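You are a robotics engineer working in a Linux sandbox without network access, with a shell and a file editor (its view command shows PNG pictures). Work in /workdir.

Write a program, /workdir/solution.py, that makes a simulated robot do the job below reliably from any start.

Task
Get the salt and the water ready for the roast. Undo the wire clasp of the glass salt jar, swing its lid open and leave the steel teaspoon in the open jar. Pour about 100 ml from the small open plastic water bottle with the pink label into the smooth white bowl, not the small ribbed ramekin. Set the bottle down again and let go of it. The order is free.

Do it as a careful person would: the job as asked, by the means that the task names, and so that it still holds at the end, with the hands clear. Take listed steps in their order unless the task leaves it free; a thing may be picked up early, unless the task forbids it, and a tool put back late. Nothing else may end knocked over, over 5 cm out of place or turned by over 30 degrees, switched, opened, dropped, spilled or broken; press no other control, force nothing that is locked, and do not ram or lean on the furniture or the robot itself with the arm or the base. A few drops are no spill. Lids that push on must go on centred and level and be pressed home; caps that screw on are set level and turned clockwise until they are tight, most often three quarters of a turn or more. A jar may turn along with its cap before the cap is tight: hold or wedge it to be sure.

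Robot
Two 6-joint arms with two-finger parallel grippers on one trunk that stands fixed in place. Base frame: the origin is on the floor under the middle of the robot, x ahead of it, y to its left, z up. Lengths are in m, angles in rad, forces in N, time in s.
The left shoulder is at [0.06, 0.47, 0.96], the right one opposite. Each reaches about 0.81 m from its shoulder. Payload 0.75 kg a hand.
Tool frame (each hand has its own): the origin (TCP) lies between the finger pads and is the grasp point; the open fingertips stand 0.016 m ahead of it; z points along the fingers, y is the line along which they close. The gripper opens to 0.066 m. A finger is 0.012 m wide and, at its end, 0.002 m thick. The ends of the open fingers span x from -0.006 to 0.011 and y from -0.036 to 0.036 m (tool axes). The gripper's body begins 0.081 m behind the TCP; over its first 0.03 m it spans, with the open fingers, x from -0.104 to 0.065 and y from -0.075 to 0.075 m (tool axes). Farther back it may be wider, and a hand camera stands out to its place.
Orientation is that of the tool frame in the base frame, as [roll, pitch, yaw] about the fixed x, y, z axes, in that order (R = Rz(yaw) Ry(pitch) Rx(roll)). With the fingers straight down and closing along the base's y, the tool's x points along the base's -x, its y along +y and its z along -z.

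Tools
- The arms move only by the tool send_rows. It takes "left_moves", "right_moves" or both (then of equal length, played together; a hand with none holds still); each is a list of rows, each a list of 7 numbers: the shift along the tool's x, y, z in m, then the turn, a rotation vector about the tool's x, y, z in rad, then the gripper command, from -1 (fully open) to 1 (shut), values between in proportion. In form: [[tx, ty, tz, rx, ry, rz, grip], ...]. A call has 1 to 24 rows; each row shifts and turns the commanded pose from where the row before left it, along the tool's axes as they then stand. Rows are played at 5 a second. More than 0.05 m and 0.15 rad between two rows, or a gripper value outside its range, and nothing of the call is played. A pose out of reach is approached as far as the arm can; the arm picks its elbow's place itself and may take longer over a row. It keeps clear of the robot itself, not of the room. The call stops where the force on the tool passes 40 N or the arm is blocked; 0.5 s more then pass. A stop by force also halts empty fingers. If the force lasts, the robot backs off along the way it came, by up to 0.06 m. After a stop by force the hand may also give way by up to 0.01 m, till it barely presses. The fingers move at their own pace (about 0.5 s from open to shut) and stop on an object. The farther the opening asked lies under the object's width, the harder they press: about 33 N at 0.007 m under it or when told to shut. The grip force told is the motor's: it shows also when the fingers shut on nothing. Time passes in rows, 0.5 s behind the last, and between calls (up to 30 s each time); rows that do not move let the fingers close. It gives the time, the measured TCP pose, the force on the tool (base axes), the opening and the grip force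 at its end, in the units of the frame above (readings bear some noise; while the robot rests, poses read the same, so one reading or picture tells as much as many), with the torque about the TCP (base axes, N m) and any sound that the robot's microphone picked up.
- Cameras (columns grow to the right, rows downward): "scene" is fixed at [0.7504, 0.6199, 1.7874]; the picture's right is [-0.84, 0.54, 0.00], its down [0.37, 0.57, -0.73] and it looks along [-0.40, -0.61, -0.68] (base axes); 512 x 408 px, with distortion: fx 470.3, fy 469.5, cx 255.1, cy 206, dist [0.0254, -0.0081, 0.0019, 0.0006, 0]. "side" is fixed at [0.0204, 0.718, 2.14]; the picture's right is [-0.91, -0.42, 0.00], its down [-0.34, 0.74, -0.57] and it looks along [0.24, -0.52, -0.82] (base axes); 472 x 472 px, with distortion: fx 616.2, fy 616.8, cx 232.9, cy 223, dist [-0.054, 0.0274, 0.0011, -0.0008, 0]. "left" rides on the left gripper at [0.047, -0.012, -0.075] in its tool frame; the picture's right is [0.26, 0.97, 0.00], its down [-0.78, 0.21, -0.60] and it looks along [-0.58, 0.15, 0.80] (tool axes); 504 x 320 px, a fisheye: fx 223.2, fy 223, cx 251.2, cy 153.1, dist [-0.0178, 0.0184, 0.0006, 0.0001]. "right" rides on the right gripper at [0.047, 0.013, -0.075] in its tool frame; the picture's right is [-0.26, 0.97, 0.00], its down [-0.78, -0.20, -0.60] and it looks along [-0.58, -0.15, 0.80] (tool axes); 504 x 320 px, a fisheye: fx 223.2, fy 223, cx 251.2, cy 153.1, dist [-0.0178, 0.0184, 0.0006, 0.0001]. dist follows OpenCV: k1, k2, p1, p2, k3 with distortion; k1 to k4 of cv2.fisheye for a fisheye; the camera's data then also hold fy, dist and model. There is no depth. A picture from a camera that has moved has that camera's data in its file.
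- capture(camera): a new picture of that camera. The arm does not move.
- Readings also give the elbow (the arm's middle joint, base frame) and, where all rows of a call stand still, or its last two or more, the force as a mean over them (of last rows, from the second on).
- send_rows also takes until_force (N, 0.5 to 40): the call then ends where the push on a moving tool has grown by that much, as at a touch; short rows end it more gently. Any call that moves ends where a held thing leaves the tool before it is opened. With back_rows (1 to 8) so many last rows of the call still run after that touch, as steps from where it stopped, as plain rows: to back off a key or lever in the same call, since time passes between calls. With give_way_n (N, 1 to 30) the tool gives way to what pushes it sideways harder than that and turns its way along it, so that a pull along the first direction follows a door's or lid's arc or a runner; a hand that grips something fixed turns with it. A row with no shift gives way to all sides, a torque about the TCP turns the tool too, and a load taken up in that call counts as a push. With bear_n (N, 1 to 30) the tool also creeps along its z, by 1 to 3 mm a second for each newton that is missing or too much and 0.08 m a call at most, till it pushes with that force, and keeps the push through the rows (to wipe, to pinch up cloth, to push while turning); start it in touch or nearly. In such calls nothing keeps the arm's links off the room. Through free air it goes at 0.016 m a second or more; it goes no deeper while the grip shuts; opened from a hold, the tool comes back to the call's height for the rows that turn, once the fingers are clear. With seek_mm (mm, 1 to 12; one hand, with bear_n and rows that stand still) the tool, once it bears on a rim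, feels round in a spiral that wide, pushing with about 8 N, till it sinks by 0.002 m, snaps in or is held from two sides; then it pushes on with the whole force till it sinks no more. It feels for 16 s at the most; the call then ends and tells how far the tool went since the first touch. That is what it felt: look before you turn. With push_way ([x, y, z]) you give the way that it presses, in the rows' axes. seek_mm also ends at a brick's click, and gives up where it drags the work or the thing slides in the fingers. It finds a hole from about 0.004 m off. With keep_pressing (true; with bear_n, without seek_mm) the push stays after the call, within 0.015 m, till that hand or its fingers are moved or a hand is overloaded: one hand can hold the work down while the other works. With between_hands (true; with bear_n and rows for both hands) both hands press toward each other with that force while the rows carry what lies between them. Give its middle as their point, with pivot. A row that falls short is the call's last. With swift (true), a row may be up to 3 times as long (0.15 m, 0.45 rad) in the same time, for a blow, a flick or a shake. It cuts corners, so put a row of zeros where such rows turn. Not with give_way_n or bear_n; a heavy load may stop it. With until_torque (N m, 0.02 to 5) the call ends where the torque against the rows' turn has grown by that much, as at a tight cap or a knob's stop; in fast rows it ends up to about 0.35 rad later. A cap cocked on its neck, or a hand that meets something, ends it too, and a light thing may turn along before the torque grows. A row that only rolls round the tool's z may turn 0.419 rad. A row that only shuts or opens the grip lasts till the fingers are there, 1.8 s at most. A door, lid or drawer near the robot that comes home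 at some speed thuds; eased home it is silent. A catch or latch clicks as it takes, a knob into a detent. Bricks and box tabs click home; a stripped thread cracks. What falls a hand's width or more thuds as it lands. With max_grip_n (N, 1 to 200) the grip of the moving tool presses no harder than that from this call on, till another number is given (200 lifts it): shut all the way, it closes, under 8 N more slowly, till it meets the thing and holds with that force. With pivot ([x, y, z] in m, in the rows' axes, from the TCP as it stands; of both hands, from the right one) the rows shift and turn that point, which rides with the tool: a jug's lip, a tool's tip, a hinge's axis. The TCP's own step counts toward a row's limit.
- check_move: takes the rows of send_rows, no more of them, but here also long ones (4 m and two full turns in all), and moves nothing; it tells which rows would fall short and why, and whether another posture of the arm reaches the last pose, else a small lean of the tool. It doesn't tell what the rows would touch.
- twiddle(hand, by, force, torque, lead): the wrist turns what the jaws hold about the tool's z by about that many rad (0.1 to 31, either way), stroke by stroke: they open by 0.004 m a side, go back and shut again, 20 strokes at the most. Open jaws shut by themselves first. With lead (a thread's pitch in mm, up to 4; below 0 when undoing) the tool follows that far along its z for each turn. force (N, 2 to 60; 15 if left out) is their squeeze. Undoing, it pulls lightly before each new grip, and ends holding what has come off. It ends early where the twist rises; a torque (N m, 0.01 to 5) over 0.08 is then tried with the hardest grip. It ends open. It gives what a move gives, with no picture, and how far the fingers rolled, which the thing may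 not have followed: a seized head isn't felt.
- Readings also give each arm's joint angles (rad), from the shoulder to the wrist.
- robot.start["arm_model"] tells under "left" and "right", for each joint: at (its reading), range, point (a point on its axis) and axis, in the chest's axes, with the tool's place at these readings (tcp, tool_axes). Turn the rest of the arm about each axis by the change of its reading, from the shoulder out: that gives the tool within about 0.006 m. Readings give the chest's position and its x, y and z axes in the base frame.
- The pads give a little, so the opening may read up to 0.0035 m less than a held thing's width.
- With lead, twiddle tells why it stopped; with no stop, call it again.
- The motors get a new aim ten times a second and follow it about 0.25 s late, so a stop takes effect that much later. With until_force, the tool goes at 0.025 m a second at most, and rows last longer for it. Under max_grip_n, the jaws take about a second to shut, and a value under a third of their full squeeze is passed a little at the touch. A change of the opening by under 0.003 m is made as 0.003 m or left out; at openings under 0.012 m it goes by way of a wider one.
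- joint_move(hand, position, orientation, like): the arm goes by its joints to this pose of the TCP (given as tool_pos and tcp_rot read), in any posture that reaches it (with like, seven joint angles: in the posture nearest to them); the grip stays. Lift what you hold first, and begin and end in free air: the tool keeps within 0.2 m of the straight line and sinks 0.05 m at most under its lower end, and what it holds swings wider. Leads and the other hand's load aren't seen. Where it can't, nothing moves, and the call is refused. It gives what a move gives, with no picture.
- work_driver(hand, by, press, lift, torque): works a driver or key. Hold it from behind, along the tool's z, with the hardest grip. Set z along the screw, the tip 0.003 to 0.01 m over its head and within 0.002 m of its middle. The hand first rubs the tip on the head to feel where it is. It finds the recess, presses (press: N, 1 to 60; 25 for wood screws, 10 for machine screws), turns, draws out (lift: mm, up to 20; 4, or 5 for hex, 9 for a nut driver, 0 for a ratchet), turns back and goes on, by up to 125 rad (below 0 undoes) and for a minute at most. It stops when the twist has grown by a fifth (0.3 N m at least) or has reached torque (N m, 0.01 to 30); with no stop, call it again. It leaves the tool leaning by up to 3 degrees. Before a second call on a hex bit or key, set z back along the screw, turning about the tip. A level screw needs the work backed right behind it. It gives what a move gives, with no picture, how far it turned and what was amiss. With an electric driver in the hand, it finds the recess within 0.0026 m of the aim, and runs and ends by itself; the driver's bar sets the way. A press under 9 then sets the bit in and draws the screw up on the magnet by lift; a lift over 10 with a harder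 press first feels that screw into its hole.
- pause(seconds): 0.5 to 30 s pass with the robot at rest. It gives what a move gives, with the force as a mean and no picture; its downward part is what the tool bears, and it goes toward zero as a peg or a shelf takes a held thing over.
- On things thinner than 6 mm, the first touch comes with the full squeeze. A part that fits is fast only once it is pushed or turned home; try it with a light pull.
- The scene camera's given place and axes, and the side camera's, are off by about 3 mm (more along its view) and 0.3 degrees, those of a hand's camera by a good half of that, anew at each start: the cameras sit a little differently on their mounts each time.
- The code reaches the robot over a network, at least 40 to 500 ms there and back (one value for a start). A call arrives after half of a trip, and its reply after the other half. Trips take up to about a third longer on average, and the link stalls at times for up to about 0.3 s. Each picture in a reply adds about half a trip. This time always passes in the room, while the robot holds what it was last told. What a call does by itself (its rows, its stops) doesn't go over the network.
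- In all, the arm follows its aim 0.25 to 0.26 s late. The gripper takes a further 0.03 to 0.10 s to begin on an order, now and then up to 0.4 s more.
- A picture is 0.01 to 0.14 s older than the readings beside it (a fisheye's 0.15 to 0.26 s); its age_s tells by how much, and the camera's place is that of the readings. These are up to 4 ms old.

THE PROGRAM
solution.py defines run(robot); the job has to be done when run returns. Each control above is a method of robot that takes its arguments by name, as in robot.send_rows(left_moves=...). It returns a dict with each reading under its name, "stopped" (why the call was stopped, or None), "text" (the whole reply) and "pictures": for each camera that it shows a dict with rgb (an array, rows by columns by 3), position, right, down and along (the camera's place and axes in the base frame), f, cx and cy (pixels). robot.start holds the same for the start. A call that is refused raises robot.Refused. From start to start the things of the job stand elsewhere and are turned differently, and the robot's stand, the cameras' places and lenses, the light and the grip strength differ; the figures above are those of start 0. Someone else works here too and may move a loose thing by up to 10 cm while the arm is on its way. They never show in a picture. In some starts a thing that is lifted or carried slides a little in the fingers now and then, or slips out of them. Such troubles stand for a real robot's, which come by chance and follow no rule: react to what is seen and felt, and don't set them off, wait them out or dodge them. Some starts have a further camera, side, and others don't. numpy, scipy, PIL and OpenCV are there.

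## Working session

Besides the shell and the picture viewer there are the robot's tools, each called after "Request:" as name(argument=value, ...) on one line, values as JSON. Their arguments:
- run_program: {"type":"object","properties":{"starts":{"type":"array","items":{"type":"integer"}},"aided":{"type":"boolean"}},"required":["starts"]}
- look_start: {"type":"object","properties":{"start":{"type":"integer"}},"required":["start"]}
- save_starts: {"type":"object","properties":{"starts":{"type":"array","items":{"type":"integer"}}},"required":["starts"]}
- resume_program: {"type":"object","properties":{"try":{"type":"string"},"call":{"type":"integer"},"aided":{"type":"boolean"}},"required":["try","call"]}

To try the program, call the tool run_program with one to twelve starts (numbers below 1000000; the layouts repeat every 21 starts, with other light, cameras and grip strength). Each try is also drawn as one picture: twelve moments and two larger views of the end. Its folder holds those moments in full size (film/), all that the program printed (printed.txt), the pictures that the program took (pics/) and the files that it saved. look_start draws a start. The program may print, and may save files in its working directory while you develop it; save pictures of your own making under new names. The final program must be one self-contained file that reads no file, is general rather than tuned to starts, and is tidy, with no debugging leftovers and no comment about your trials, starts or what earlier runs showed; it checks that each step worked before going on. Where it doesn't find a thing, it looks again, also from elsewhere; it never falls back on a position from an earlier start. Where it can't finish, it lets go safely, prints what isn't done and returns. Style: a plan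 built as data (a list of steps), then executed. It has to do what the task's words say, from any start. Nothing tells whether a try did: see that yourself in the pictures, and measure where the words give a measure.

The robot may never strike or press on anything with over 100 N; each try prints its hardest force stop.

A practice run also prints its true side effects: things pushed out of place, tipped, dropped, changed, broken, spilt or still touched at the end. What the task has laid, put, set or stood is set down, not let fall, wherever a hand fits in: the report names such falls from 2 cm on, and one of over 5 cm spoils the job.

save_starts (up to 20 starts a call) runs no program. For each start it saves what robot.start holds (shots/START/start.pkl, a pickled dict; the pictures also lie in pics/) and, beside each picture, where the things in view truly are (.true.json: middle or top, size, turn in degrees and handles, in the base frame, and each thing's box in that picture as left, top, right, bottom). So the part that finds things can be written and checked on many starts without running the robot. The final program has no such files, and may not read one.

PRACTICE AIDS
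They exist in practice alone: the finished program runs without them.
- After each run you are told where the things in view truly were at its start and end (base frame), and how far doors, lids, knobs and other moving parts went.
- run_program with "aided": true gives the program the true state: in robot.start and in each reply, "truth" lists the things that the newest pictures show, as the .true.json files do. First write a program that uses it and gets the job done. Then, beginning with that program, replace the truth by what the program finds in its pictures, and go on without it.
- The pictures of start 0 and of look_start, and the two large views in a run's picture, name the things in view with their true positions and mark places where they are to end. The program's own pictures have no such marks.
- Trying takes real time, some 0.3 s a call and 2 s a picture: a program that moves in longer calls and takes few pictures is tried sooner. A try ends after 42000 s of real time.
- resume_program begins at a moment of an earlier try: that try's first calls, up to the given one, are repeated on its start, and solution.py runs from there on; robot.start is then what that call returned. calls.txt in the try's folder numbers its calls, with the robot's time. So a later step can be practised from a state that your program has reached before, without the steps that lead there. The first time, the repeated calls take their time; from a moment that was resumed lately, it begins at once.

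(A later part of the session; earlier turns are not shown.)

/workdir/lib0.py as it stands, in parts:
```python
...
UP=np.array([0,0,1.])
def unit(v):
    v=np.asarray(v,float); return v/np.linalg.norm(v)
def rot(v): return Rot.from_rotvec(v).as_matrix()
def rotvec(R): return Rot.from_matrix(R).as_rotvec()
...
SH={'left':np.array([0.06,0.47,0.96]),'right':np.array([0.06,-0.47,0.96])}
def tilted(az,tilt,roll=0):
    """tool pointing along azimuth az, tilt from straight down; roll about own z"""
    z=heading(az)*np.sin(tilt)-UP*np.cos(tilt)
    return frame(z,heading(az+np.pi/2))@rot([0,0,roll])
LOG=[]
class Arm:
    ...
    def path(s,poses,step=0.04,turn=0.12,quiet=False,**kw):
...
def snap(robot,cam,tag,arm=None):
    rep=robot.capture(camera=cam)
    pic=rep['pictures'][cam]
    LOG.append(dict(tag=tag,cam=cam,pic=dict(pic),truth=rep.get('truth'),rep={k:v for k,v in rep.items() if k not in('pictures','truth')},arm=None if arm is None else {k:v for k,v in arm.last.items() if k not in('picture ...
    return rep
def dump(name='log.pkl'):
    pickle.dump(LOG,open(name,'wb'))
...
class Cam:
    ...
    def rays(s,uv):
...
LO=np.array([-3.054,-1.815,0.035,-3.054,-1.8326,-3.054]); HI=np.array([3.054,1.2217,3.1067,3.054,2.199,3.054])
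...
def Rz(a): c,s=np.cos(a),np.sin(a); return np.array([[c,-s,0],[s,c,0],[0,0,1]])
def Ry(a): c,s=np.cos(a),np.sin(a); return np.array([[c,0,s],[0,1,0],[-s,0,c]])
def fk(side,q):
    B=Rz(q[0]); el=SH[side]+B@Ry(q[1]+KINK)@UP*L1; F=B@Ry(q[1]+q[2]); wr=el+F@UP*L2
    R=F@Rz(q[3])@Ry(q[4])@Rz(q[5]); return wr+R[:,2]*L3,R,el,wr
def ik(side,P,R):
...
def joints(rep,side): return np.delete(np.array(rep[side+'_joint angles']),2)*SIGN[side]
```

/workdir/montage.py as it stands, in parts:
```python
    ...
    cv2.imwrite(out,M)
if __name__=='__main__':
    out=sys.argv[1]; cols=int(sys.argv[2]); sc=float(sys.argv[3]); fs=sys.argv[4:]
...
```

View /workdir/v/a.png

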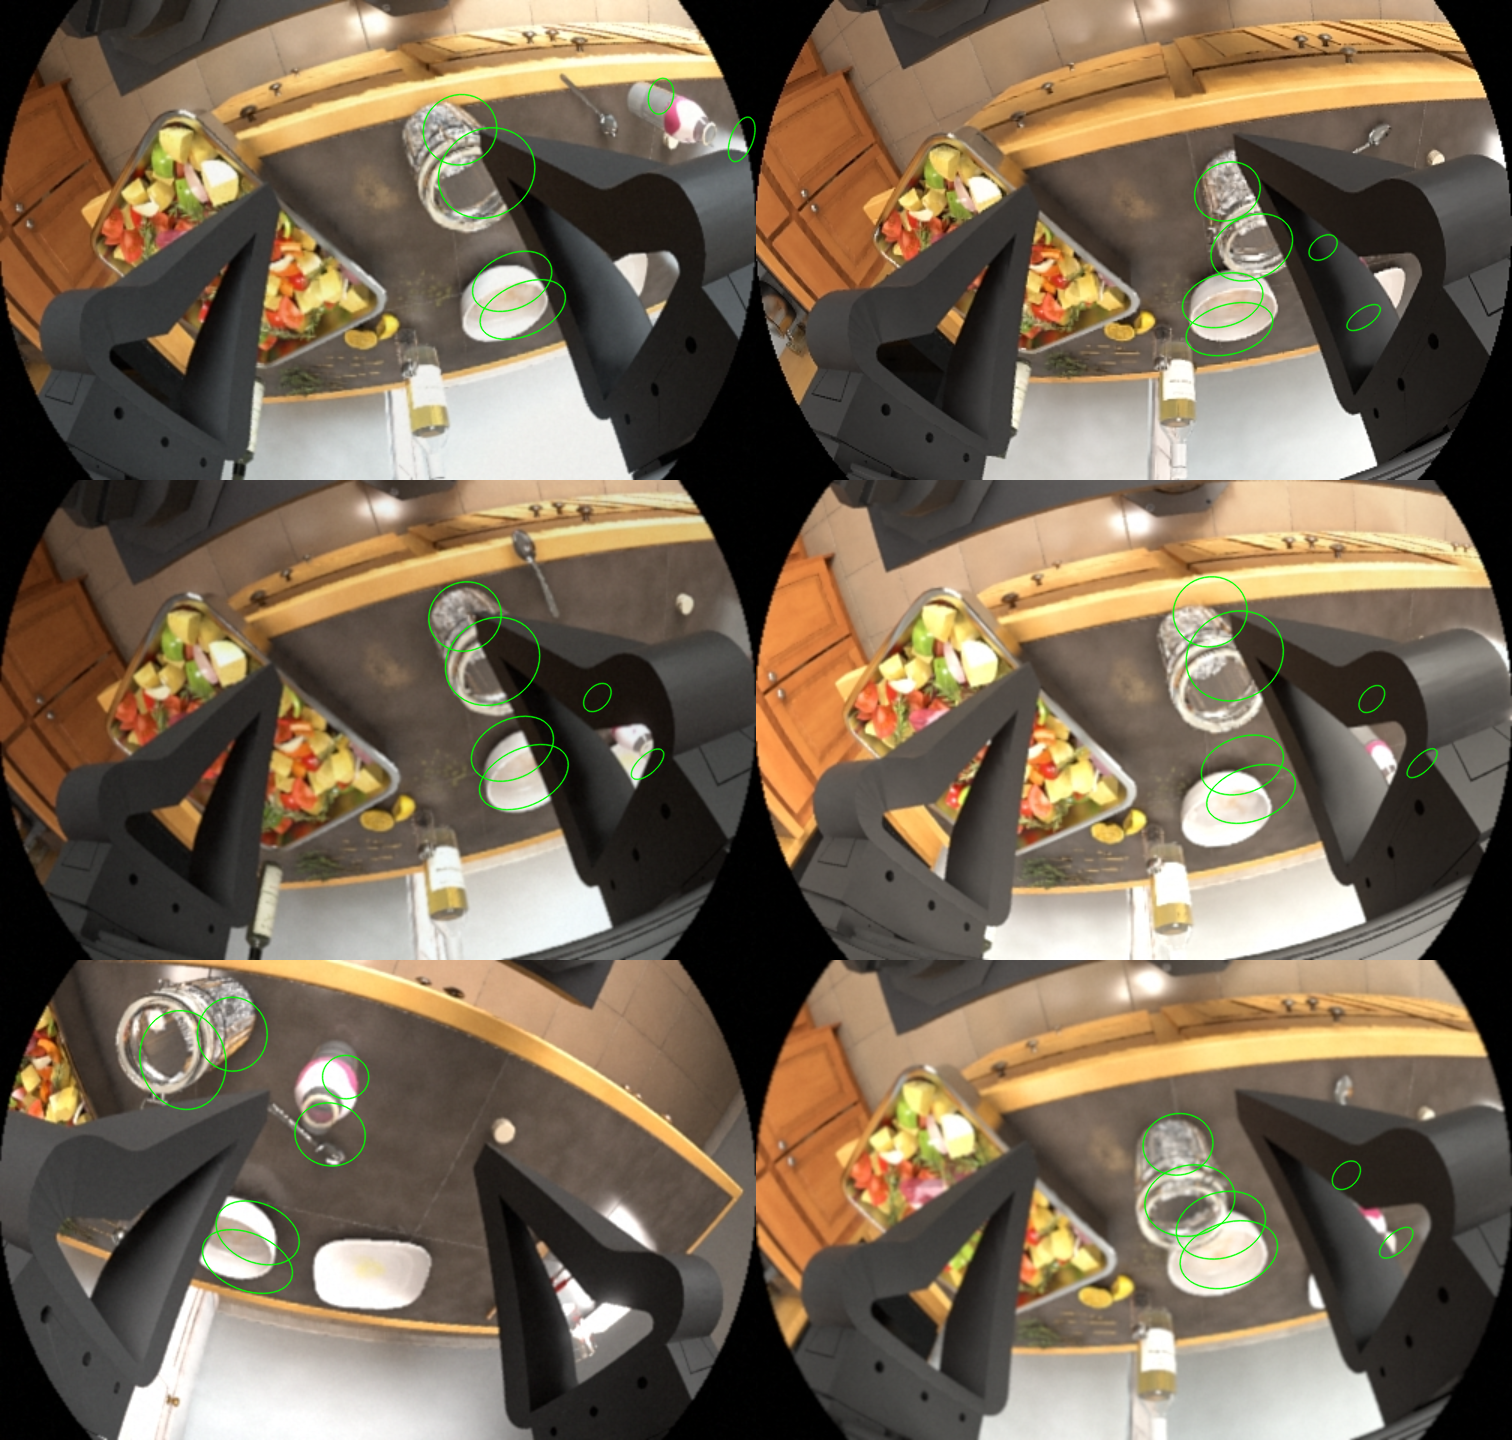

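```bash
cd /workdir; cat >> lib0.py <<'E'
def nearest_ik(side,P,R,q0):
    s=ik(side,np.asarray(P,float),R)
    return min(s,key=lambda q:np.abs(q-q0).sum()) if s else None
def jmove(A,q1,quiet=True,speed=1.0,**kw):
    q0=nearest_ik(A.side,A.p,A.R,joints(A.last,A.side))
    if q0 is None: q0=joints(A.last,A.side)
    n=1
    while True:
        ps=[fk(A.side,q0+(q1-q0)*t)[:2] for t in np.linspace(0,1,n+1)]
        if all(np.linalg.norm(a[0]-b[0])<0.04*speed and np.linalg.norm(rotvec(a[1].T@b[1]))<0.12*speed for a,b in zip(ps,ps[1:])) and np.abs(q1-q0).max()/n<0.15: break
        n+=1
    return A.path(ps[1:],0.05,0.15,quiet=quiet,**kw)
E
cat > e2.py <<'E'
def run(robot):
    rng=np.random.default_rng(1)
    tr=[]
    for c in robot.start['pictures']:
        LOG.append(dict(tag='start',cam=c,pic=dict(robot.start['pictures'][c]),truth=robot.start['truth'],arm={k:v for k,v in robot.start.items() if k not in('pictures','truth')}))
    for side in ('right','left'):
        A=Arm(robot,side); sg=1 if side=='right' else -1
        q=joints(A.last,side); qs=q.copy(); n=0
        while n<36:
            P=np.array([rng.uniform(.25,.6),sg*rng.uniform(-.35,.12),rng.uniform(1.13,1.28)])
            az=np.arctan2(*(P-SH[side])[[1,0]])+rng.uniform(-.7,.7)
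            Q=tilted(az,rng.uniform(0,1.3),rng.uniform(-1.5,1.5) if n%2 else rng.uniform(-.4,.4))
            q1=nearest_ik(side,P,Q,q)
            if q1 is None or q1[4]<0.3 or (q1<LO+.1).any() or (q1>HI-.1).any() or np.abs(q1-q).max()>1.2 or q1[2]<0.45: continue
            if min(fk(side,q+(q1-q)*t)[0][2] for t in np.linspace(0,1,10))<1.12: continue
            jmove(A,q1); tr.append((side,q1,joints(A.last,side),A.last['stopped'],A.last[side+'_contact_force'])); q=q1; n+=1
            A.last=robot.pause(seconds=0.5); tr.append((side,q1,joints(A.last,side),A.last['stopped'],A.last[side+'_contact_force']))
            snap(robot,side,f'{n}',A)
            if n%6==0:
                for k in range(5):
                    q=q+rng.normal(0,0.012,6); jmove(A,q); tr.append((side,q,joints(A.last,side),A.last['stopped'],A.last[side+'_contact_force']))
        jmove(A,nearest_ik(side,[0.25,-0.47*sg,1.18],tilted(0,0),qs))
    pickle.dump(tr,open('tr.pkl','wb'))
    dump()
E
cat lib0.py e2.py > solution.py
```

```text
(no output)
```

Request:
run_program(starts=[0,4], aided=true)

```text
start 0: the program ran to its end; ended at 307 s after 278 calls; force stops 0; side effects: none; picture: runs/004_start0/film.png
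truly, at the start (base frame, m): wire clasp middle [0.324, -0.158, 1.029], turned to 0.0 degrees (shut 0.0, open 150.0); salt jar lid middle [0.381, -0.154, 1.03], turned to -0.0 degrees (shut 0.0, open 125.0); teaspoon middle [0.372, 0.078, 0.897], turned 45.0 degrees; salt jar middle [0.381, -0.154, 0.954], turned -86.0 degrees; water bottle middle [0.371, 0.182, 0.971], turned 89.0 degrees; white bowl middle [0.687, -0.089, 0.925], turned -69.0 degrees; potato chunk middle [0.331, -0.418, 0.963], turned -29.0 degrees; rosemary sprig middle [0.371, -0.397, 0.959], turned 14.0 degrees; potato chunk middle [0.271, -0.449, 0.97], turned -120.0 degrees; rosemary sprig middle [0.372, -0.428, 0.966], turned -92.0 degrees; potato chunk middle [0.366, -0.397, 0.931], turned -54.0 degrees; potato chunk middle [0.291, -0.434, 0.936], turned 79.0 degrees; green pepper strip middle [0.415, -0.368, 0.939], turned 179.0 degrees; potato chunk middle [0.327, -0.418, 0.93], turned 132.0 degrees; potato chunk middle [0.404, -0.387, 0.939], turned 109.0 degrees; water bottle cap middle [0.45, 0.27, 0.898], turned -180.0 degrees
truly, at the end (base frame, m): wire clasp middle [0.324, -0.158, 1.029], turned to 0.0 degrees (shut 0.0, open 150.0); salt jar lid middle [0.381, -0.154, 1.03], turned to -0.0 degrees (shut 0.0, open 125.0); teaspoon middle [0.372, 0.078, 0.897], turned 45.0 degrees; salt jar middle [0.381, -0.154, 0.954], turned -86.0 degrees; water bottle middle [0.371, 0.182, 0.971], turned 89.0 degrees; white bowl middle [0.687, -0.089, 0.925], turned -69.0 degrees; potato chunk middle [0.271, -0.449, 0.97], turned -120.0 degrees; green pepper strip middle [0.287, -0.486, 0.951], turned -23.0 degrees; potato chunk middle [0.331, -0.418, 0.963], turned -29.0 degrees; red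 onion slice middle [0.327, -0.459, 0.952], turned 2.0 degrees; rosemary sprig middle [0.369, -0.468, 0.973], turned -146.0 degrees; potato chunk middle [0.291, -0.434, 0.936], turned 79.0 degrees; white onion slice middle [0.333, -0.553, 0.959], turned -90.0 degrees; green pepper strip middle [0.344, -0.481, 0.95], turned 172.0 degrees; rosemary sprig middle [0.372, -0.428, 0.966], turned -92.0 degrees; tomato wedge middle [0.298, -0.472, 0.928], turned 149.0 degrees
truly, parts that move: wire clasp turns from 0 (shut) to 150 (open) degrees: 0 at the start, 0 to 0 on the way, 0 at the end; salt jar lid turns from 0 (shut) to 125 (open) degrees: -0 at the start, -0 to -0 on the way, -0 at the end

start 4: the program ran to its end; ended at 318 s after 278 calls; force stops 0; side effects: none; picture: runs/004_start4/film.png
truly, at the start (base frame, m): wire clasp middle [0.403, -0.02, 1.029], turned to 0.0 degrees (shut 0.0, open 150.0); salt jar lid middle [0.46, -0.02, 1.03], turned to -0.0 degrees (shut 0.0, open 125.0); teaspoon middle [0.409, 0.116, 0.897], turned 105.0 degrees; salt jar middle [0.46, -0.02, 0.954], turned -90.0 degrees; water bottle middle [0.46, 0.322, 0.971], turned -19.0 degrees; white bowl middle [0.63, 0.013, 0.925], turned -157.0 degrees; rosemary sprig middle [0.318, -0.423, 0.968], turned 165.0 degrees; tomato wedge middle [0.294, -0.487, 0.95], turned -65.0 degrees; tomato wedge middle [0.334, -0.482, 0.949], turned -5.0 degrees; white onion slice middle [0.283, -0.403, 0.959], turned -90.0 degrees; rosemary sprig middle [0.345, -0.448, 0.95], turned 126.0 degrees; red pepper strip middle [0.29, -0.43, 0.944], turned -9.0 degrees; potato chunk middle [0.263, -0.411, 0.953], turned 150.0 degrees; rosemary sprig middle [0.384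, -0.479, 0.953], turned -64.0 degrees; potato chunk middle [0.289, -0.461, 0.929], turned -5.0 degrees; potato chunk middle [0.341, -0.52, 0.937], turned -99.0 degrees
truly, at the end (base frame, m): wire clasp middle [0.403, -0.02, 1.029], turned to 0.0 degrees (shut 0.0, open 150.0); salt jar lid middle [0.46, -0.02, 1.03], turned to -0.0 degrees (shut 0.0, open 125.0); teaspoon middle [0.409, 0.116, 0.897], turned 105.0 degrees; salt jar middle [0.46, -0.02, 0.954], turned -90.0 degrees; water bottle middle [0.46, 0.322, 0.971], turned -19.0 degrees; white bowl middle [0.63, 0.013, 0.925], turned -157.0 degrees; rosemary sprig middle [0.318, -0.423, 0.968], turned 165.0 degrees; tomato wedge middle [0.294, -0.487, 0.95], turned -65.0 degrees; white onion slice middle [0.283, -0.403, 0.959], turned -90.0 degrees; potato chunk middle [0.263, -0.411, 0.953], turned 150.0 degrees; red pepper strip middle [0.29, -0.43, 0.944], turned -9.0 degrees; tomato wedge middle [0.334, -0.482, 0.949], turned -5.0 degrees; rosemary sprig middle [0.345, -0.448, 0.95], turned 126.0 degrees; potato chunk middle [0.289, -0.461, 0.929], turned -5.0 degrees; tomato wedge middle [0.313, -0.412, 0.932], turned -103.0 degrees; potato chunk middle [0.277, -0.378, 0.939], turned -179.0 degrees
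truly, parts that move: wire clasp turns from 0 (shut) to 150 (open) degrees: 0 at the start, 0 to 0 on the way, 0 at the end; salt jar lid turns from 0 (shut) to 125 (open) degrees: -0 at the start, -0 to -0 on the way, -0 at the end
```

```bash
cd /workdir; cat > t2.py <<'E'
from lib0 import *
for run in ('004_start0','004_start4'):
    tr=pickle.load(open(f'runs/{run}/tr.pkl','rb'))
    prev=None
    for i,(side,qc,qr,st,F) in enumerate(tr[:40] if run.endswith('0') else []):
        if prev is not None: print(side[0],'dcmd',((qc-prev[0])*1000).round().astype(int),'moved',((qr-prev[1])*1000).round().astype(int),'err',((qr-qc)*1000).round().astype(int),st)
        prev=(qc,qr)
    for side in('right','left'):
        T=[t for t in tr if t[0]==side]
        qc=np.array([t[1] for t in T]);qr=np.array([t[2] for t in T]); d=np.diff(qc,axis=0); e=(qr-qc)[1:]
        print(run,side)
        for j in range(6):
            m=np.abs(d[:,j])>0.08
            print(j,'up %.1f +- %.1f'%(e[m&(d[:,j]>0),j].mean()*1e3,e[m&(d[:,j]>0),j].std()*1e3),'down %.1f +- %.1f'%(e[m&(d[:,j]<0),j].mean()*1e3,e[m&(d[:,j]<0),j].std()*1e3))
E
python3 t2.py
```

```text
r dcmd [0 0 0 0 0 0] moved [ 0  0 -2 -1 -3  2] err [ 2  3 -8 10 13 -9] None
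r dcmd [  91 -672  578  472  181  968] moved [  86 -660  583  460  162  968] err [-3 14 -3 -2 -6 -8] None
r dcmd [0 0 0 0 0 0] moved [ 0 -3  3  2  0  2] err [-3 11  0  0 -6 -6] None
r dcmd [ 447  126  126 -385 -210 -644] moved [ 454  106  119 -384 -192 -630] err [ 4 -8 -7  1 11  8] None
r dcmd [0 0 0 0 0 0] moved [ 0  2  2 -2 -2  0] err [ 4 -6 -5 -1  9  8] None
r dcmd [-800  231 -568  659  208 -455] moved [-805  231 -548  660  197 -466] err [-1 -7 15  1 -2 -4] None
r dcmd [0 0 0 0 0 0] moved [-3  0 -2  4  0  0] err [-4 -7 13  5 -2 -4] None
r dcmd [  -2  347 -396 -268  457 -137] moved [   1  343 -389 -260  449 -127] err [ -2 -11  20  13 -10   6] None
r dcmd [0 0 0 0 0 0] moved [ 0  4 -7 -2  7 -4] err [-2 -7 13 11 -3  2] None
r dcmd [  -94  -564  1007    97 -1039  -532] moved [  -97  -534   991    99 -1032  -541] err [-5 24 -3 13  4 -7] None
r dcmd [0 0 0 0 0 0] moved [ 0 -4  4 -1 -1  0] err [-5 20  1 12  3 -7] None
r dcmd [  8  18 -18 -30   7  31] moved [  5   0  -4 -30   0  28] err [ -8   1  15  11  -5 -10] None
r dcmd [-12 -15   7 -10  -6  -4] moved [-7  0 -2 -2  0 -5] err [ -2  16   6  19   1 -11] None
r dcmd [  6  -5   3  -2 -10  -4] moved [-2  0  0 -7 -6 -4] err [-11  21   3  15   5 -11] None
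r dcmd [-11   0 -13 -13  17  -1] moved [-5  0 -5 -8  9 -3] err [ -4  21  11  20  -3 -13] None
r dcmd [-1  6 -5 -3  5  3] moved [-2  0 -2 -7  2  3] err [ -6  15  14  15  -6 -14] None
r dcmd [ 293   -4  -54  508  500 -328] moved [ 293   -3  -54  483  499 -312] err [-6 16 14 -9 -7  3] None
r dcmd [0 0 0 0 0 0] moved [ 2  0 -1  7  3 -2] err [-4 16 13 -2 -4  1] None
r dcmd [-367  441 -644  -75 -407  395] moved [-365  420 -646  -63 -390  391] err [-2 -5 11 10 13 -4] None
r dcmd [0 0 0 0 0 0] moved [ 0  0 -2 -3 -2  2] err [-2 -5  9  7 11 -2] None
r dcmd [ 637  234 -220 -256  532 -106] moved [ 637  226 -208 -264  509 -103] err [ -1 -12  21  -1 -12   1] None
r dcmd [0 0 0 0 0 0] moved [ 0  3 -1  0  2  0] err [ -1  -9  20  -1 -10   1] None
r dcmd [-216 -767  640   66  403 1190] moved [-213 -743  614   65  405 1176] err [  1  14  -7  -2  -8 -13] None
r dcmd [0 0 0 0 0 0] moved [-1 -2  5  0  2  5] err [ 0 12 -2 -2 -6 -8] None
r dcmd [ -40 -358  654   24 -676 -972] moved [ -39 -362  651   26 -662 -963] err [ 1  8 -4  0  8  0] None
r dcmd [0 0 0 0 0 0] moved [-1 -1  4  3 -3 -3] err [ 0  7  0  3  5 -3] None
r dcmd [  122   411  -366     8   205 -1154] moved [  115   394  -349     4   197 -1149] err [ -7 -11  17   0  -4   2] None
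r dcmd [0 0 0 0 0 0] moved [ 1  0 -2  0  0 -3] err [ -6 -11  15   0  -4  -1] None
r dcmd [  2 -19  22  -7 -18   7] moved [ 4  0  2 -7 -9  0] err [-4  9 -5  0  6 -8] None
r dcmd [-4  4 -4 -1  3 -9] moved [-2  0  0  0  0 -2] err [-2  5 -1  1  3 -1] None
r dcmd [  8  -6 -10   1   5  -3] moved [ 7  0  0 -4  4  0] err [-3 10  9 -4  1  1] None
r dcmd [-10   7 -21 -12   0 -16] moved [ -3   0 -18  -8  -2 -21] err [ 4  3 13  0 -1 -3] None
r dcmd [  0  -1  11 -11  -8   4] moved [-4  0  0 -7 -2  0] err [ 0  3  2  4  5 -7] None
r dcmd [-455  460 -611  -32  400 1044] moved [-455  447 -595  -30  388 1040] err [ -1  -9  17   6  -7 -11] None
r dcmd [0 0 0 0 0 0] moved [-2  2 -3  0  2  4] err [-3 -7 14  6 -5 -7] None
r dcmd [-362 -574  764  856 -960 -558] moved [-367 -548  745  855 -938 -555] err [-8 19 -5  5 17 -4] None
r dcmd [0 0 0 0 0 0] moved [-1  0  0  4  0 -4] err [-9 19 -5  9 17 -8] None
r dcmd [ 774  520 -704 -952  332  917] moved [ 776  483 -667 -950  301  915] err [ -7 -18  32  11 -15 -10] None
r dcmd [0 0 0 0 0 0] moved [ 4  2 -2 -7  1  1] err [ -3 -16  30   4 -14  -9] None
004_start0 right
0 up -2.1 +- 3.2 down 0.0 +- 3.9
1 up -9.3 +- 4.4 down 19.1 +- 5.4
2 up -5.6 +- 2.7 down 17.8 +- 7.8
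3 up -1.1 +- 5.0 down 6.0 +- 6.9
4 up -6.6 +- 5.3 down 10.5 +- 4.2
5 up -6.9 +- 3.9 down -0.3 +- 5.1
004_start0 left
0 up -7.5 +- 2.8 down -5.7 +- 5.6
1 up -0.0 +- 7.3 down 29.2 +- 7.1
2 up -8.0 +- 4.7 down 3.5 +- 11.3
3 up 6.4 +- 7.3 down 17.8 +- 8.4
4 up -0.1 +- 7.5 down 12.4 +- 3.9
5 up -10.4 +- 7.0 down -1.9 +- 9.6
004_start4 right
0 up 2.2 +- 3.0 down 9.6 +- 3.6
1 up -2.4 +- 4.7 down 27.1 +- 5.8
2 up -5.9 +- 4.3 down 15.0 +- 9.8
3 up -14.8 +- 3.8 down -5.6 +- 7.4
4 up -5.2 +- 4.9 down 12.3 +- 4.9
5 up -2.1 +- 6.0 down 7.0 +- 5.7
004_start4 left
0 up -9.4 +- 3.4 down -7.8 +- 8.8
1 up 3.8 +- 9.7 down 27.9 +- 6.8
2 up -11.6 +- 4.5 down 1.3 +- 16.5
3 up 9.5 +- 9.9 down 21.2 +- 10.2
4 up 2.3 +- 10.1 down 9.8 +- 6.1
5 up -14.1 +- 10.5 down -1.8 +- 8.8
```

```bash
cd /workdir; cat > sfm.py <<'E'
from lib0 import *
import sys, scipy.sparse as sp, scipy.sparse.linalg as spl
def handmask(imgs):
    g=np.stack([cv2.cvtColor(i,cv2.COLOR_RGB2GRAY) for i in imgs]).astype(float)
    m=(np.percentile(g,80,axis=0)>95).astype(np.uint8)
    return cv2.erode(m,np.ones((7,7),np.uint8))
def skew(v):
    M=np.zeros(v.shape[:-1]+(3,3)); M[...,0,1]=-v[...,2];M[...,0,2]=v[...,1];M[...,1,0]=v[...,2];M[...,1,2]=-v[...,0];M[...,2,0]=-v[...,1];M[...,2,1]=v[...,0];return M
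def sfm(L):
    cams=[Cam(e['pic']) for e in L]
    masks={c:handmask([e['pic']['rgb'] for e in L if e['cam']==c]) for c in('left','right') if sum(e['cam']==c for e in L)>5}
    sift=cv2.SIFT_create(1500,contrastThreshold=0.015); F=[]
    for e,c in zip(L,cams):
        g=cv2.cvtColor(e['pic']['rgb'],cv2.COLOR_RGB2GRAY)
        k,d=sift.detectAndCompute(g,masks.get(e['cam'])); uv=np.array([x.pt for x in k])-0.25
        d=np.sqrt(d/d.sum(1,keepdims=True)); F.append((uv,c.rays(uv),d))
    parent={}
    def find(a):
        while parent.setdefault(a,a)!=a: parent[a]=parent[parent[a]]; a=parent[a]
        return a
    for i in range(len(L)):
        for j in range(i):
            S=F[i][2]@F[j][2].T
            b=cams[i].p-cams[j].p
            if np.linalg.norm(b)<0.02: continue
            b=unit(b); n=np.cross(b,F[j][1]); n/=np.linalg.norm(n,axis=1,keepdims=True)
            S[np.abs(F[i][1]@n.T)>0.22]=0
            a=S.argmax(1); bk=S.argmax(0); s1=S[np.arange(len(a)),a]; S[np.arange(len(a)),a]=0; s2=S.max(1)
            ok=np.where((bk[a]==np.arange(len(a)))&((1-s1)<0.62*(1-s2)))[0]
            if len(ok)<14: continue
            ri=F[i][1][ok]@cams[i].R; rj=F[j][1][a[ok]]@cams[j].R; g=(ri[:,2]>.3)&(rj[:,2]>.3); ok,ri,rj=ok[g],ri[g],rj[g]
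            if len(ok)<14: continue
            E,m=cv2.findEssentialMat(ri[:,:2]/ri[:,2:],rj[:,:2]/rj[:,2:],np.eye(3),cv2.RANSAC,0.999,0.005)
            if m is None or m.sum()<14 or m.mean()<0.5: continue
            for k in ok[m.ravel()>0]: parent[find((i,k))]=find((j,a[k]))
    tracks={}
    for a in parent: tracks.setdefault(find(a),[]).append(a)
    X=[];ci=[];pi=[];ob=[]
    for t in tracks.values():
        if len(t)<3 or len(set(a[0] for a in t))<len(t): continue
        A=np.zeros((3,3));b=np.zeros(3)
        for i,k in t:
            r=F[i][1][k]; M=np.eye(3)-np.outer(r,r); A+=M;b+=M@cams[i].p
        x=np.linalg.solve(A+1e-9*np.eye(3),b)
        if any(np.dot(unit(x-cams[i].p),F[i][1][k])<0.95 for i,k in t) or np.linalg.norm(x-[.5,0,.9])>1.2: continue
        for i,k in t: ci.append(i);pi.append(len(X));ob.append(F[i][1][k]@cams[i].R)
        X.append(x)
    X=np.array(X);ci=np.array(ci);pi=np.array(pi);ob=np.array(ob)
    P0=np.array([c.p for c in cams]);R0=np.array([c.R for c in cams]);P=P0.copy();R=R0.copy();N=len(L)
    fixed=np.array([not c.fish for c in cams]); wp=np.where(fixed,1/0.003,1/0.02); wr=np.where(fixed,1/0.005,1/0.3)
    for it,sc in enumerate([.1,.1,.05,.05,.03,.02,.02,.01,.01,.01,.005,.005,.005]+[.003]*12):
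        d=X[pi]-P[ci]; n=np.linalg.norm(d,axis=1); u=d/n[:,None]; o=np.einsum('nij,nj->ni',R[ci],ob)
        r=u-o; e=np.linalg.norm(r,axis=1); w=1/np.sqrt(1+(e/sc)**2)/0.002
        D=(np.eye(3)-u[:,:,None]*u[:,None,:])/n[:,None,None]
        Jv=np.concatenate([-D,skew(o),D],2)*w[:,None,None]
        cols=np.concatenate([ci[:,None]*6+np.arange(6),6*N+pi[:,None]*3+np.arange(3)],1)
        J=sp.csr_matrix((Jv.ravel(),(np.repeat(np.arange(3*len(ci)),9),np.repeat(cols[:,None,:],3,1).ravel())),shape=(3*len(ci),6*N+3*len(X)))
        pw=np.concatenate([np.column_stack([wp]*3+[wr]*3).ravel(),np.full(3*len(X),3.)])
        pr=np.concatenate([np.column_stack([P-P0,Rot.from_matrix(R@R0.transpose(0,2,1)).as_rotvec()]).ravel(),np.zeros(3*len(X))])
        dx=spl.spsolve((J.T@J+sp.diags(pw**2)).tocsc(),-(J.T@(r*w[:,None]).ravel()+pw**2*pr))
        c=dx[:6*N].reshape(N,6); P+=c[:,:3]; R=Rot.from_rotvec(c[:,3:]).as_matrix()@R; X+=dx[6*N:].reshape(-1,3)
    cnt=np.bincount(ci[e<0.006],minlength=N)
    print('points',len(X),'median err px',np.median(e)*223,'cnt',cnt)
    return P,R,cnt,X
if __name__=='__main__':
    for run in sys.argv[1:]:
        L=pickle.load(open(f'runs/{run}/log.pkl','rb')); pickle.dump(sfm(L),open(f'runs/{run}/sfm.pkl','wb'))
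E
time python3 sfm.py 004_start0 004_start4; cat > t3.py <<'E'
from lib0 import *
import sys
run=sys.argv[1]
L=pickle.load(open(f'runs/{run}/log.pkl','rb')); P,R,cnt,X=pickle.load(open(f'runs/{run}/sfm.pkl','rb'))
for e,p,r,n in list(zip(L,P,R,cnt))[::int(sys.argv[2])]:
    c=Cam(e['pic']); dR=r@c.R.T
    if not c.fish: print(e['cam'],n,(p-c.p)*1000,np.degrees(rotvec(dR))); continue
    a=e['arm'];s=e['cam']; tp=np.array(a[s+'_tool_pos']); tR=Rot.from_euler('xyz',a[s+'_tcp_rot']).as_matrix()
    tcp=p+dR@(tp-c.p)
    print(s[0],'%3d'%n,'tcp',((tcp-tp)*1000).round(0),'rot base',np.degrees(rotvec(dR)).round(1),'tool',np.degrees(tR.T@rotvec(dR)).round(1),'q',joints(a,s).round(1))
E
python3 t3.py 004_start0 2
```

```text
points 1298 median err px 0.35912647378581203 cnt [  3 121   0  97  23 166  85 193 187  55 107  14  95 128  47  73 192  31  71  45  76  50  75  77  85  67 198  24  88  24 106 116 106  57 106  17  51 116  25
  55  39  13  68  86  96  68  48  21 106  64  53  91  97  28  48  46  14  30  69  12  49  10  34  30  20  83  75  46   4  99 117  34  52  44  79  78]
points 1164 median err px 0.3671110213314355 cnt [ 13   8   3   0  31 145  92 101  80  37 102  10  58 109  65  52 107  14  77  41  67  72  43  60  69  67 127  19  73  11  76  94  74  50 119  17  38 143  13
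  36  31   0  74  70 112  93  64  13 121  54  60  90  98  26  44  52   9  32  75   1  80   8  22  26  33 112 117  84   7 108 105  59  45  43 101  94]
scene 3 [ 0.6914 -0.1679 -0.696 ] [ 0.1668 -0.132   0.1762]
l   0 tcp [0. 0. 0.] rot base [0. 0. 0.] tool [0. 0. 0.] q [-0.  -0.3  1.6  0.   1.9  0. ]
r  23 tcp [-4.  3.  3.] rot base [2.6 0.1 2.1] tool [-3.2  0.4  1. ] q [ 0.8  0.4  0.8 -0.7  1.3  0.9]
r  85 tcp [-11.   7.  -3.] rot base [2.2 1.2 1.4] tool [-2.5  0.9  0.9] q [ 1.3 -0.1  1.5 -0.6  1.3  1.2]
r 187 tcp [-2.  2. -1.] rot base [ 3.  -1.6  1.4] tool [-3.5 -1.  -0.3] q [ 0.5  0.4  0.5 -0.2  1.9  0.6]
r 107 tcp [-4.  7.  6.] rot base [ 3.6 -0.  -0.8] tool [-1.6 -3.1  1. ] q [ 0.7 -0.1  1.4  0.3  1.4 -0.2]
r  95 tcp [-5.  6.  3.] rot base [3.3 0.5 0.5] tool [-2.3 -2.3  0.6] q [ 1.   0.5  0.6 -0.   1.5  0.1]
r  47 tcp [-7.  8.  5.] rot base [ 3.6 -0.5 -0.3] tool [-2.5 -2.2  1.3] q [ 0.7 -0.6  1.9  0.1  1.3  0.3]
r 192 tcp [0. 4. 1.] rot base [ 3.4 -1.4  0.3] tool [-2.9 -2.2 -0. ] q [0.4 0.3 0.9 0.  1.8 0.1]
r  71 tcp [-3.  6.  8.] rot base [3.2 0.1 0.4] tool [-2.7 -1.   1.4] q [ 0.8  0.2  1.  -0.1  1.2  0.5]
r  76 tcp [-5.  6.  8.] rot base [ 3.4 -0.1  0.3] tool [-0.3 -3.3  0.9] q [ 0.7 -0.1  1.2  0.2  1.4 -0.6]
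r  75 tcp [-5.  3.  6.] rot base [3.2 0.1 0.7] tool [-1.8 -2.2  1.6] q [ 0.8 -0.1  1.4 -0.2  1.   0. ]
r  85 tcp [-5.  7.  4.] rot base [ 2.9 -0.1  1. ] tool [-2.3 -2.   0.7] q [ 0.8  0.1  1.  -0.2  1.4  0.1]
r 198 tcp [-2.  5.  1.] rot base [ 3.3 -1.2  0.6] tool [-2.5 -2.5 -0.3] q [0.5 0.1 0.9 0.  1.9 0.1]
r  88 tcp [-4.  4.  8.] rot base [ 3.4  0.3 -0.4] tool [-1.8 -2.8  1.2] q [ 0.9  0.3  0.9  0.2  1.3 -0. ]
r 106 tcp [-4.  5.  7.] rot base [3.4 0.1 0. ] tool [-1.4 -2.9  1.2] q [ 0.8  0.1  1.1  0.1  1.3 -0.3]
r 106 tcp [-6.  7.  3.] rot base [3.2 0.5 0.8] tool [-2.3 -2.3  0.6] q [ 1.   0.4  0.7 -0.1  1.5  0. ]
r 106 tcp [-7.  7. -1.] rot base [2.7 0.4 1.1] tool [-2.8 -0.   0.8] q [ 1.1  0.1  1.1 -0.4  1.3  0.9]
r  51 tcp [-10.   5.   1.] rot base [2.2 1.3 1.4] tool [-2.5  0.2  1.5] q [ 1.3  0.1  1.2 -0.7  1.   1. ]
r  25 tcp [ 1. -6.  9.] rot base [ 3.6 -0.  -1.3] tool [ 0.8 -2.8  2.5] q [ 0.7  0.1  1.4  0.3  0.7 -0.7]
l  39 tcp [ 6.  2. -1.] rot base [-0.1  2.7  2.1] tool [-1.2  2.4 -2. ] q [-0.8 -0.1  1.   0.3  1.7 -0.7]
l  68 tcp [ 7.  5. -3.] rot base [0.8 2.  2. ] tool [-1.6  1.5 -2. ] q [-1.1  0.1  1.4  0.3  0.9 -0.8]
l  96 tcp [ 2. -2. -6.] rot base [ 0.8  2.4 -0.3] tool [ 1.8  0.9 -1.6] q [-0.8 -0.2  1.8 -0.5  0.8  1. ]
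l  48 tcp [-1. -0. -4.] rot base [ 0.5  2.6 -0.2] tool [ 1.4  1.6 -1.6] q [-0.4  0.5  0.8 -0.6  1.3  0.6]
l 106 tcp [ 7.  3. -7.] rot base [0.9 2.4 1. ] tool [-0.2  2.1 -1.8] q [-0.9 -0.2  1.3 -0.1  1.2 -0.2]
l  53 tcp [ 5. -0. -6.] rot base [1.3 2.1 0.5] tool [-0.2  1.9 -1.7] q [-1.2  0.2  1.4 -0.1  0.4 -0.1]
l  97 tcp [ 3.  0. -6.] rot base [ 0.6  2.6 -0.5] tool [ 1.3  1.7 -1.7] q [-0.9  0.1  1.5 -0.5  0.5  0.5]
l  48 tcp [-0.  1. -3.] rot base [0.7 2.3 1.2] tool [ 1.6  1.4 -1.7] q [-0.4 -0.2  1.6 -0.2  1.5  0.8]
l  14 tcp [ -3.   4. -13.] rot base [-0.6 -0.   2.4] tool [-2.   0.5 -1.3] q [-0.9  0.4  0.9  0.8  0.8 -0.5]
l  69 tcp [ 5.  4. -6.] rot base [0.6 1.9 1.8] tool [ 0.   2.  -1.8] q [-0.9 -0.1  1.3  0.2  1.5 -0.1]
l  49 tcp [10.  6. -8.] rot base [-0.1  1.2  2.3] tool [-0.7  1.5 -2. ] q [-1.2 -0.   1.4  0.6  1.3 -0.6]
l  34 tcp [12.  4. -5.] rot base [-0.1  3.1  1.1] tool [-0.9  2.3 -2.2] q [-1.   0.6  0.4  0.3  1.  -0.7]
l  20 tcp [-3. -1. -8.] rot base [-0.2  1.5  2. ] tool [-0.2  1.6 -1.9] q [-0.6 -0.2  1.1  0.2  1.8 -0.1]
l  75 tcp [-3. -2. -0.] rot base [1.2 2.6 1.4] tool [-0.4  2.4 -2.1] q [-0.6  0.2  0.8 -0.3  1.6  0. ]
l   4 tcp [ 3. -1. -6.] rot base [1.6 4.2 0.7] tool [-0.   4.5  0.2] q [-0.3 -0.   1.5  0.2  1.   0. ]
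l 117 tcp [ 3. -2. -3.] rot base [ 0.4  2.5 -1.4] tool [ 1.6  1.6 -1.7] q [-0.9 -0.3  1.9 -0.9  0.5  0.6]
l  52 tcp [ 4.  2. -9.] rot base [-0.4  2.   2. ] tool [-0.5  1.8 -2.2] q [-1.  -0.9  2.1  0.5  0.9 -0.1]
l  79 tcp [ 7.  5. -5.] rot base [0.7 2.1 1.6] tool [-0.1  2.  -1.8] q [-1.  -0.1  1.5  0.2  1.  -0.1]
real	3m37.616s
user	6m23.064s
sys	0m1.788s
```

```bash
cd /workdir; cat > t4.py <<'E'
from lib0 import *
import sys
from scipy.optimize import least_squares
def chain(side,q):
    B=Rz(q[0]); F=B@Ry(q[1]+q[2]); p,R,el,wr=fk(side,q); G=F@Rz(q[3])
    ax=np.array([UP,B[:,1],B[:,1],F[:,2],G[:,1],R[:,2]]); pt=np.array([SH[side],SH[side],el,wr,wr,wr])
    ms=[(0.8,(SH[side]+el)/2,2),(0.3,el+(wr-el)*.4,3),(0.4,el+(wr-el)*.85,4),(0.1,wr+R[:,2]*.04,5),(0.6,wr+R[:,2]*.11-R[:,0]*.01,6)]
    tau=np.array([sum(np.dot(ax[j],np.cross(c-pt[j],-9.81*m*UP)) for m,c,k in ms if j<k) for j in range(6)])
    return tau
for run in sys.argv[1:]:
  L=pickle.load(open(f'runs/{run}/log.pkl','rb')); P,R,cnt,X=pickle.load(open(f'runs/{run}/sfm.pkl','rb'))
  D=[]
  for e,p,r,n in zip(L,P,R,cnt):
    c=Cam(e['pic'])
    if not c.fish or n<30: continue
    a=e['arm'];s=e['cam']; q=joints(a,s); tp,tR=fk(s,q)[:2]
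    D.append((s,q,tR.T@(c.p-tp),tR.T@c.R,p,r,chain(s,q)))
  for mode in ('off','off+grav','off+grav+mount','off+grav+mount+sin','off+grav+mount+lash'):
    def res(x,raw=False):
        out=[]; G=rot(x[:3]); 
        for s,q,cp,cR,p,r,tau in D:
            y=x[7:47] if s=='right' else x[47:]
            dq=y[:6].copy()
            if 'grav' in mode: dq+=y[6:12]*tau
            if 'sin' in mode: dq+=y[18:24]*np.sin(q)+y[24:30]*np.cos(q)
            if 'lash' in mode: dq+=y[30:36]*np.tanh(tau/0.05)
            tp,tR=fk(s,q+dq)[:2]
            mp,mR=(y[12:15],rot(y[15:18])) if 'mount' in mode else (0,np.eye(3))
            pp=tp+tR@(cp+mp); rr=tR@mR@cR
            pg=G@(p-[.4,0,1.1])*(1+x[6])+[.4,0,1.1]+x[3:6]
            out.append(np.r_[(pp-pg)/0.001,rotvec(rr@(G@r).T)/0.002])
        if raw: return np.array(out)
        return np.r_[np.ravel(out),x/0.05]
    x=least_squares(res,np.zeros(87),loss='soft_l1',max_nfev=15).x; r=res(x,True)
    print(run,mode,'pos mm',np.abs(r[:,:3]).mean(0).round(2),'deg',np.degrees(np.abs(r[:,3:]).mean(0)*.002).round(2),'gauge',np.degrees(x[:3]).round(2),(x[3:7]*1000).round(1))
    for y in (x[7:47],x[47:]): print('    off',np.degrees(y[:6]).round(2),'grav',np.degrees(y[6:12]).round(2),'mount',(y[12:15]*1000).round(1),np.degrees(y[15:18]).round(2), np.degrees(y[30:36]).round(2) if 'lash' in mode else '')
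E
OMP_NUM_THREADS=1 python3 t4.py 004_start0 > o1.txt & OMP_NUM_THREADS=1 python3 t4.py 004_start4 > o2.txt; wait; cat o1.txt o2.txt
```

```text
004_start0 off pos mm [1.31 1.45 1.56] deg [0.11 0.2  0.12] gauge [0.25 0.09 1.2 ] [-0.3 10.1  0.8  1. ]
    off [ 0.33  0.26 -0.29  2.8  -2.6  -0.23] grav [ 0.  0.  0. -0.  0.  0.] mount [ 0.  0. -0.] [-0.  0. -0.] 
    off [ 1.19 -0.31  0.19 -0.16  2.43 -1.73] grav [0. 0. 0. 0. 0. 0.] mount [0. 0. 0.] [0. 0. 0.] 
004_start0 off+grav pos mm [1.31 1.47 1.54] deg [0.11 0.18 0.11] gauge [0.29 0.04 1.22] [-0.2 10.7  0.9  0.8]
    off [ 0.38  0.36 -0.35  2.78 -2.69 -0.21] grav [-0.   -0.01 -0.   -0.53  0.09 -0.93] mount [-0.  0.  0.] [-0. -0. -0.] 
    off [ 1.22 -0.42  0.71 -0.13  2.31 -1.7 ] grav [ 0.    0.01 -0.13  0.41  0.32 -0.38] mount [0. 0. 0.] [0. 0. 0.] 
004_start0 off+grav+mount pos mm [1.25 1.38 1.44] deg [0.1  0.16 0.12] gauge [0.37 0.07 1.25] [ 0.6 10.3  0.5 -0.1]
    off [ 0.34  0.17 -0.17  2.73 -2.69  0.05] grav [-0.   -0.   -0.   -0.27  0.24 -0.82] mount [-0.8 -1.   1.6] [-0.19 -0.1  -0.27] 
    off [ 1.28 -0.49  0.61 -0.11  2.33 -0.89] grav [ 0.    0.02 -0.07  0.45  0.24 -0.51] mount [-1.7 -0.8  0.9] [ 0.02  0.03 -0.78] 
004_start0 off+grav+mount+sin pos mm [1.17 1.39 1.48] deg [0.09 0.14 0.11] gauge [0.35 0.11 1.18] [ 0.1  9.4  0.9 -1.9]
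    off [-0.11 -0.49 -0.08  2.52 -3.07  0.04] grav [ 0.   -0.02 -0.03 -2.24  0.27  2.8 ] mount [-0.5 -1.1  1.4] [-0.15 -0.02 -0.34] 
    off [ 0.4  -0.39 -2.01 -0.03  2.76 -1.01] grav [ 0.   -0.32  0.8   0.77  0.13 -0.95] mount [-2.2 -1.1  1.5] [ 0.03  0.   -0.93] 
004_start0 off+grav+mount+lash pos mm [1.26 1.37 1.44] deg [0.1  0.16 0.12] gauge [0.37 0.07 1.25] [ 0.6 10.3  0.4 -0.1]
    off [ 0.34  0.08 -0.09  2.73 -2.69  0.05] grav [ 0.   -0.    0.   -0.44  0.23 -0.39] mount [-0.8 -1.   1.6] [-0.19 -0.12 -0.27] [-0.    0.08 -0.09  0.05  0.01 -0.04]
    off [ 1.28 -0.25  0.31 -0.11  1.13 -0.89] grav [-0.    0.02 -0.07  0.7   0.22  0.13] mount [-1.7 -0.8  0.9] [ 0.02  0.02 -0.78] [ 0.   -0.25  0.31 -0.06  1.2  -0.06]
004_start4 off pos mm [1.17 1.25 1.39] deg [0.11 0.14 0.09] gauge [ 0.14 -0.07  0.34] [-2.3  5.2  1.1  4.9]
    off [ 1.08 -0.37 -0.15 -1.12 -0.43  0.15] grav [ 0.  0. -0.  0.  0.  0.] mount [ 0.  0. -0.] [ 0. -0.  0.] 
    off [ 1.6  -0.   -0.28 -3.41  2.22 -0.2 ] grav [0. 0. 0. 0. 0. 0.] mount [0. 0. 0.] [0. 0. 0.] 
004_start4 off+grav pos mm [1.18 1.27 1.27] deg [0.1  0.13 0.09] gauge [ 0.15 -0.15  0.35] [-2.2  5.3  1.3  5.6]
    off [ 1.09 -0.42 -0.75 -1.14 -0.25  0.15] grav [ 0.    0.01  0.17 -0.53 -0.61 -0.49] mount [ 0.  0. -0.] [-0. -0.  0.] 
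    off [ 1.58 -0.19  0.24 -3.34  2.08 -0.2 ] grav [ 0.    0.03 -0.12 -0.47  0.21 -1.37] mount [0. 0. 0.] [0. 0. 0.] 
004_start4 off+grav+mount pos mm [0.94 0.96 1.19] deg [0.1  0.11 0.09] gauge [-0.06 -0.11  0.15] [-2.8  2.4  3.3  3.7]
    off [ 0.86 -0.36 -0.15 -1.24 -0.27 -0.02] grav [ 0.    0.01  0.04 -0.41 -0.49  0.06] mount [ 0.5  1.3 -4.7] [-0.03 -0.06  0.11] 
    off [ 1.42 -0.28 -0.52 -3.51  2.33 -0.16] grav [ 0.    0.01  0.07 -0.16  0.04 -0.24] mount [-2.8  0.3  1.9] [-0.03 -0.11 -0.04] 
004_start4 off+grav+mount+sin pos mm [0.85 0.83 1.15] deg [0.09 0.1  0.08] gauge [-0.05 -0.14  0.11] [-2.7  1.7  3.4  3.4]
    off [ 0.7  -0.1  -0.05 -0.82 -0.21  0.05] grav [ 0.    0.02 -0.15 -0.32 -0.06 -0.07] mount [ 0.8  1.3 -4.3] [-0.03 -0.06  0.05] 
    off [ 0.57 -0.24 -0.34 -2.8   1.78 -0.2 ] grav [-0.   -0.01 -0.13  0.4  -0.47  0.04] mount [-2.4  0.5  1.4] [-0.06 -0.09 -0.19] 
004_start4 off+grav+mount+lash pos mm [0.94 0.97 1.2 ] deg [0.1  0.1  0.09] gauge [-0.04 -0.1   0.15] [-2.9  2.4  3.5  3.6]
    off [ 0.85 -0.18 -0.08 -1.22 -0.39 -0.02] grav [-0.    0.01  0.04 -0.41 -0.58  0.14] mount [ 0.5  1.4 -4.8] [-0.04 -0.06  0.11] [-0.   -0.18 -0.08  0.01  0.16  0.  ]
    off [ 1.4  -0.12 -0.32 -3.48  1.36 -0.18] grav [-0.    0.01  0.09  0.06  0.08  0.57] mount [-2.8  0.3  1.9] [ 0.01 -0.12 -0.05] [ 0.   -0.12 -0.32 -0.04  1.01 -0.02]
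```

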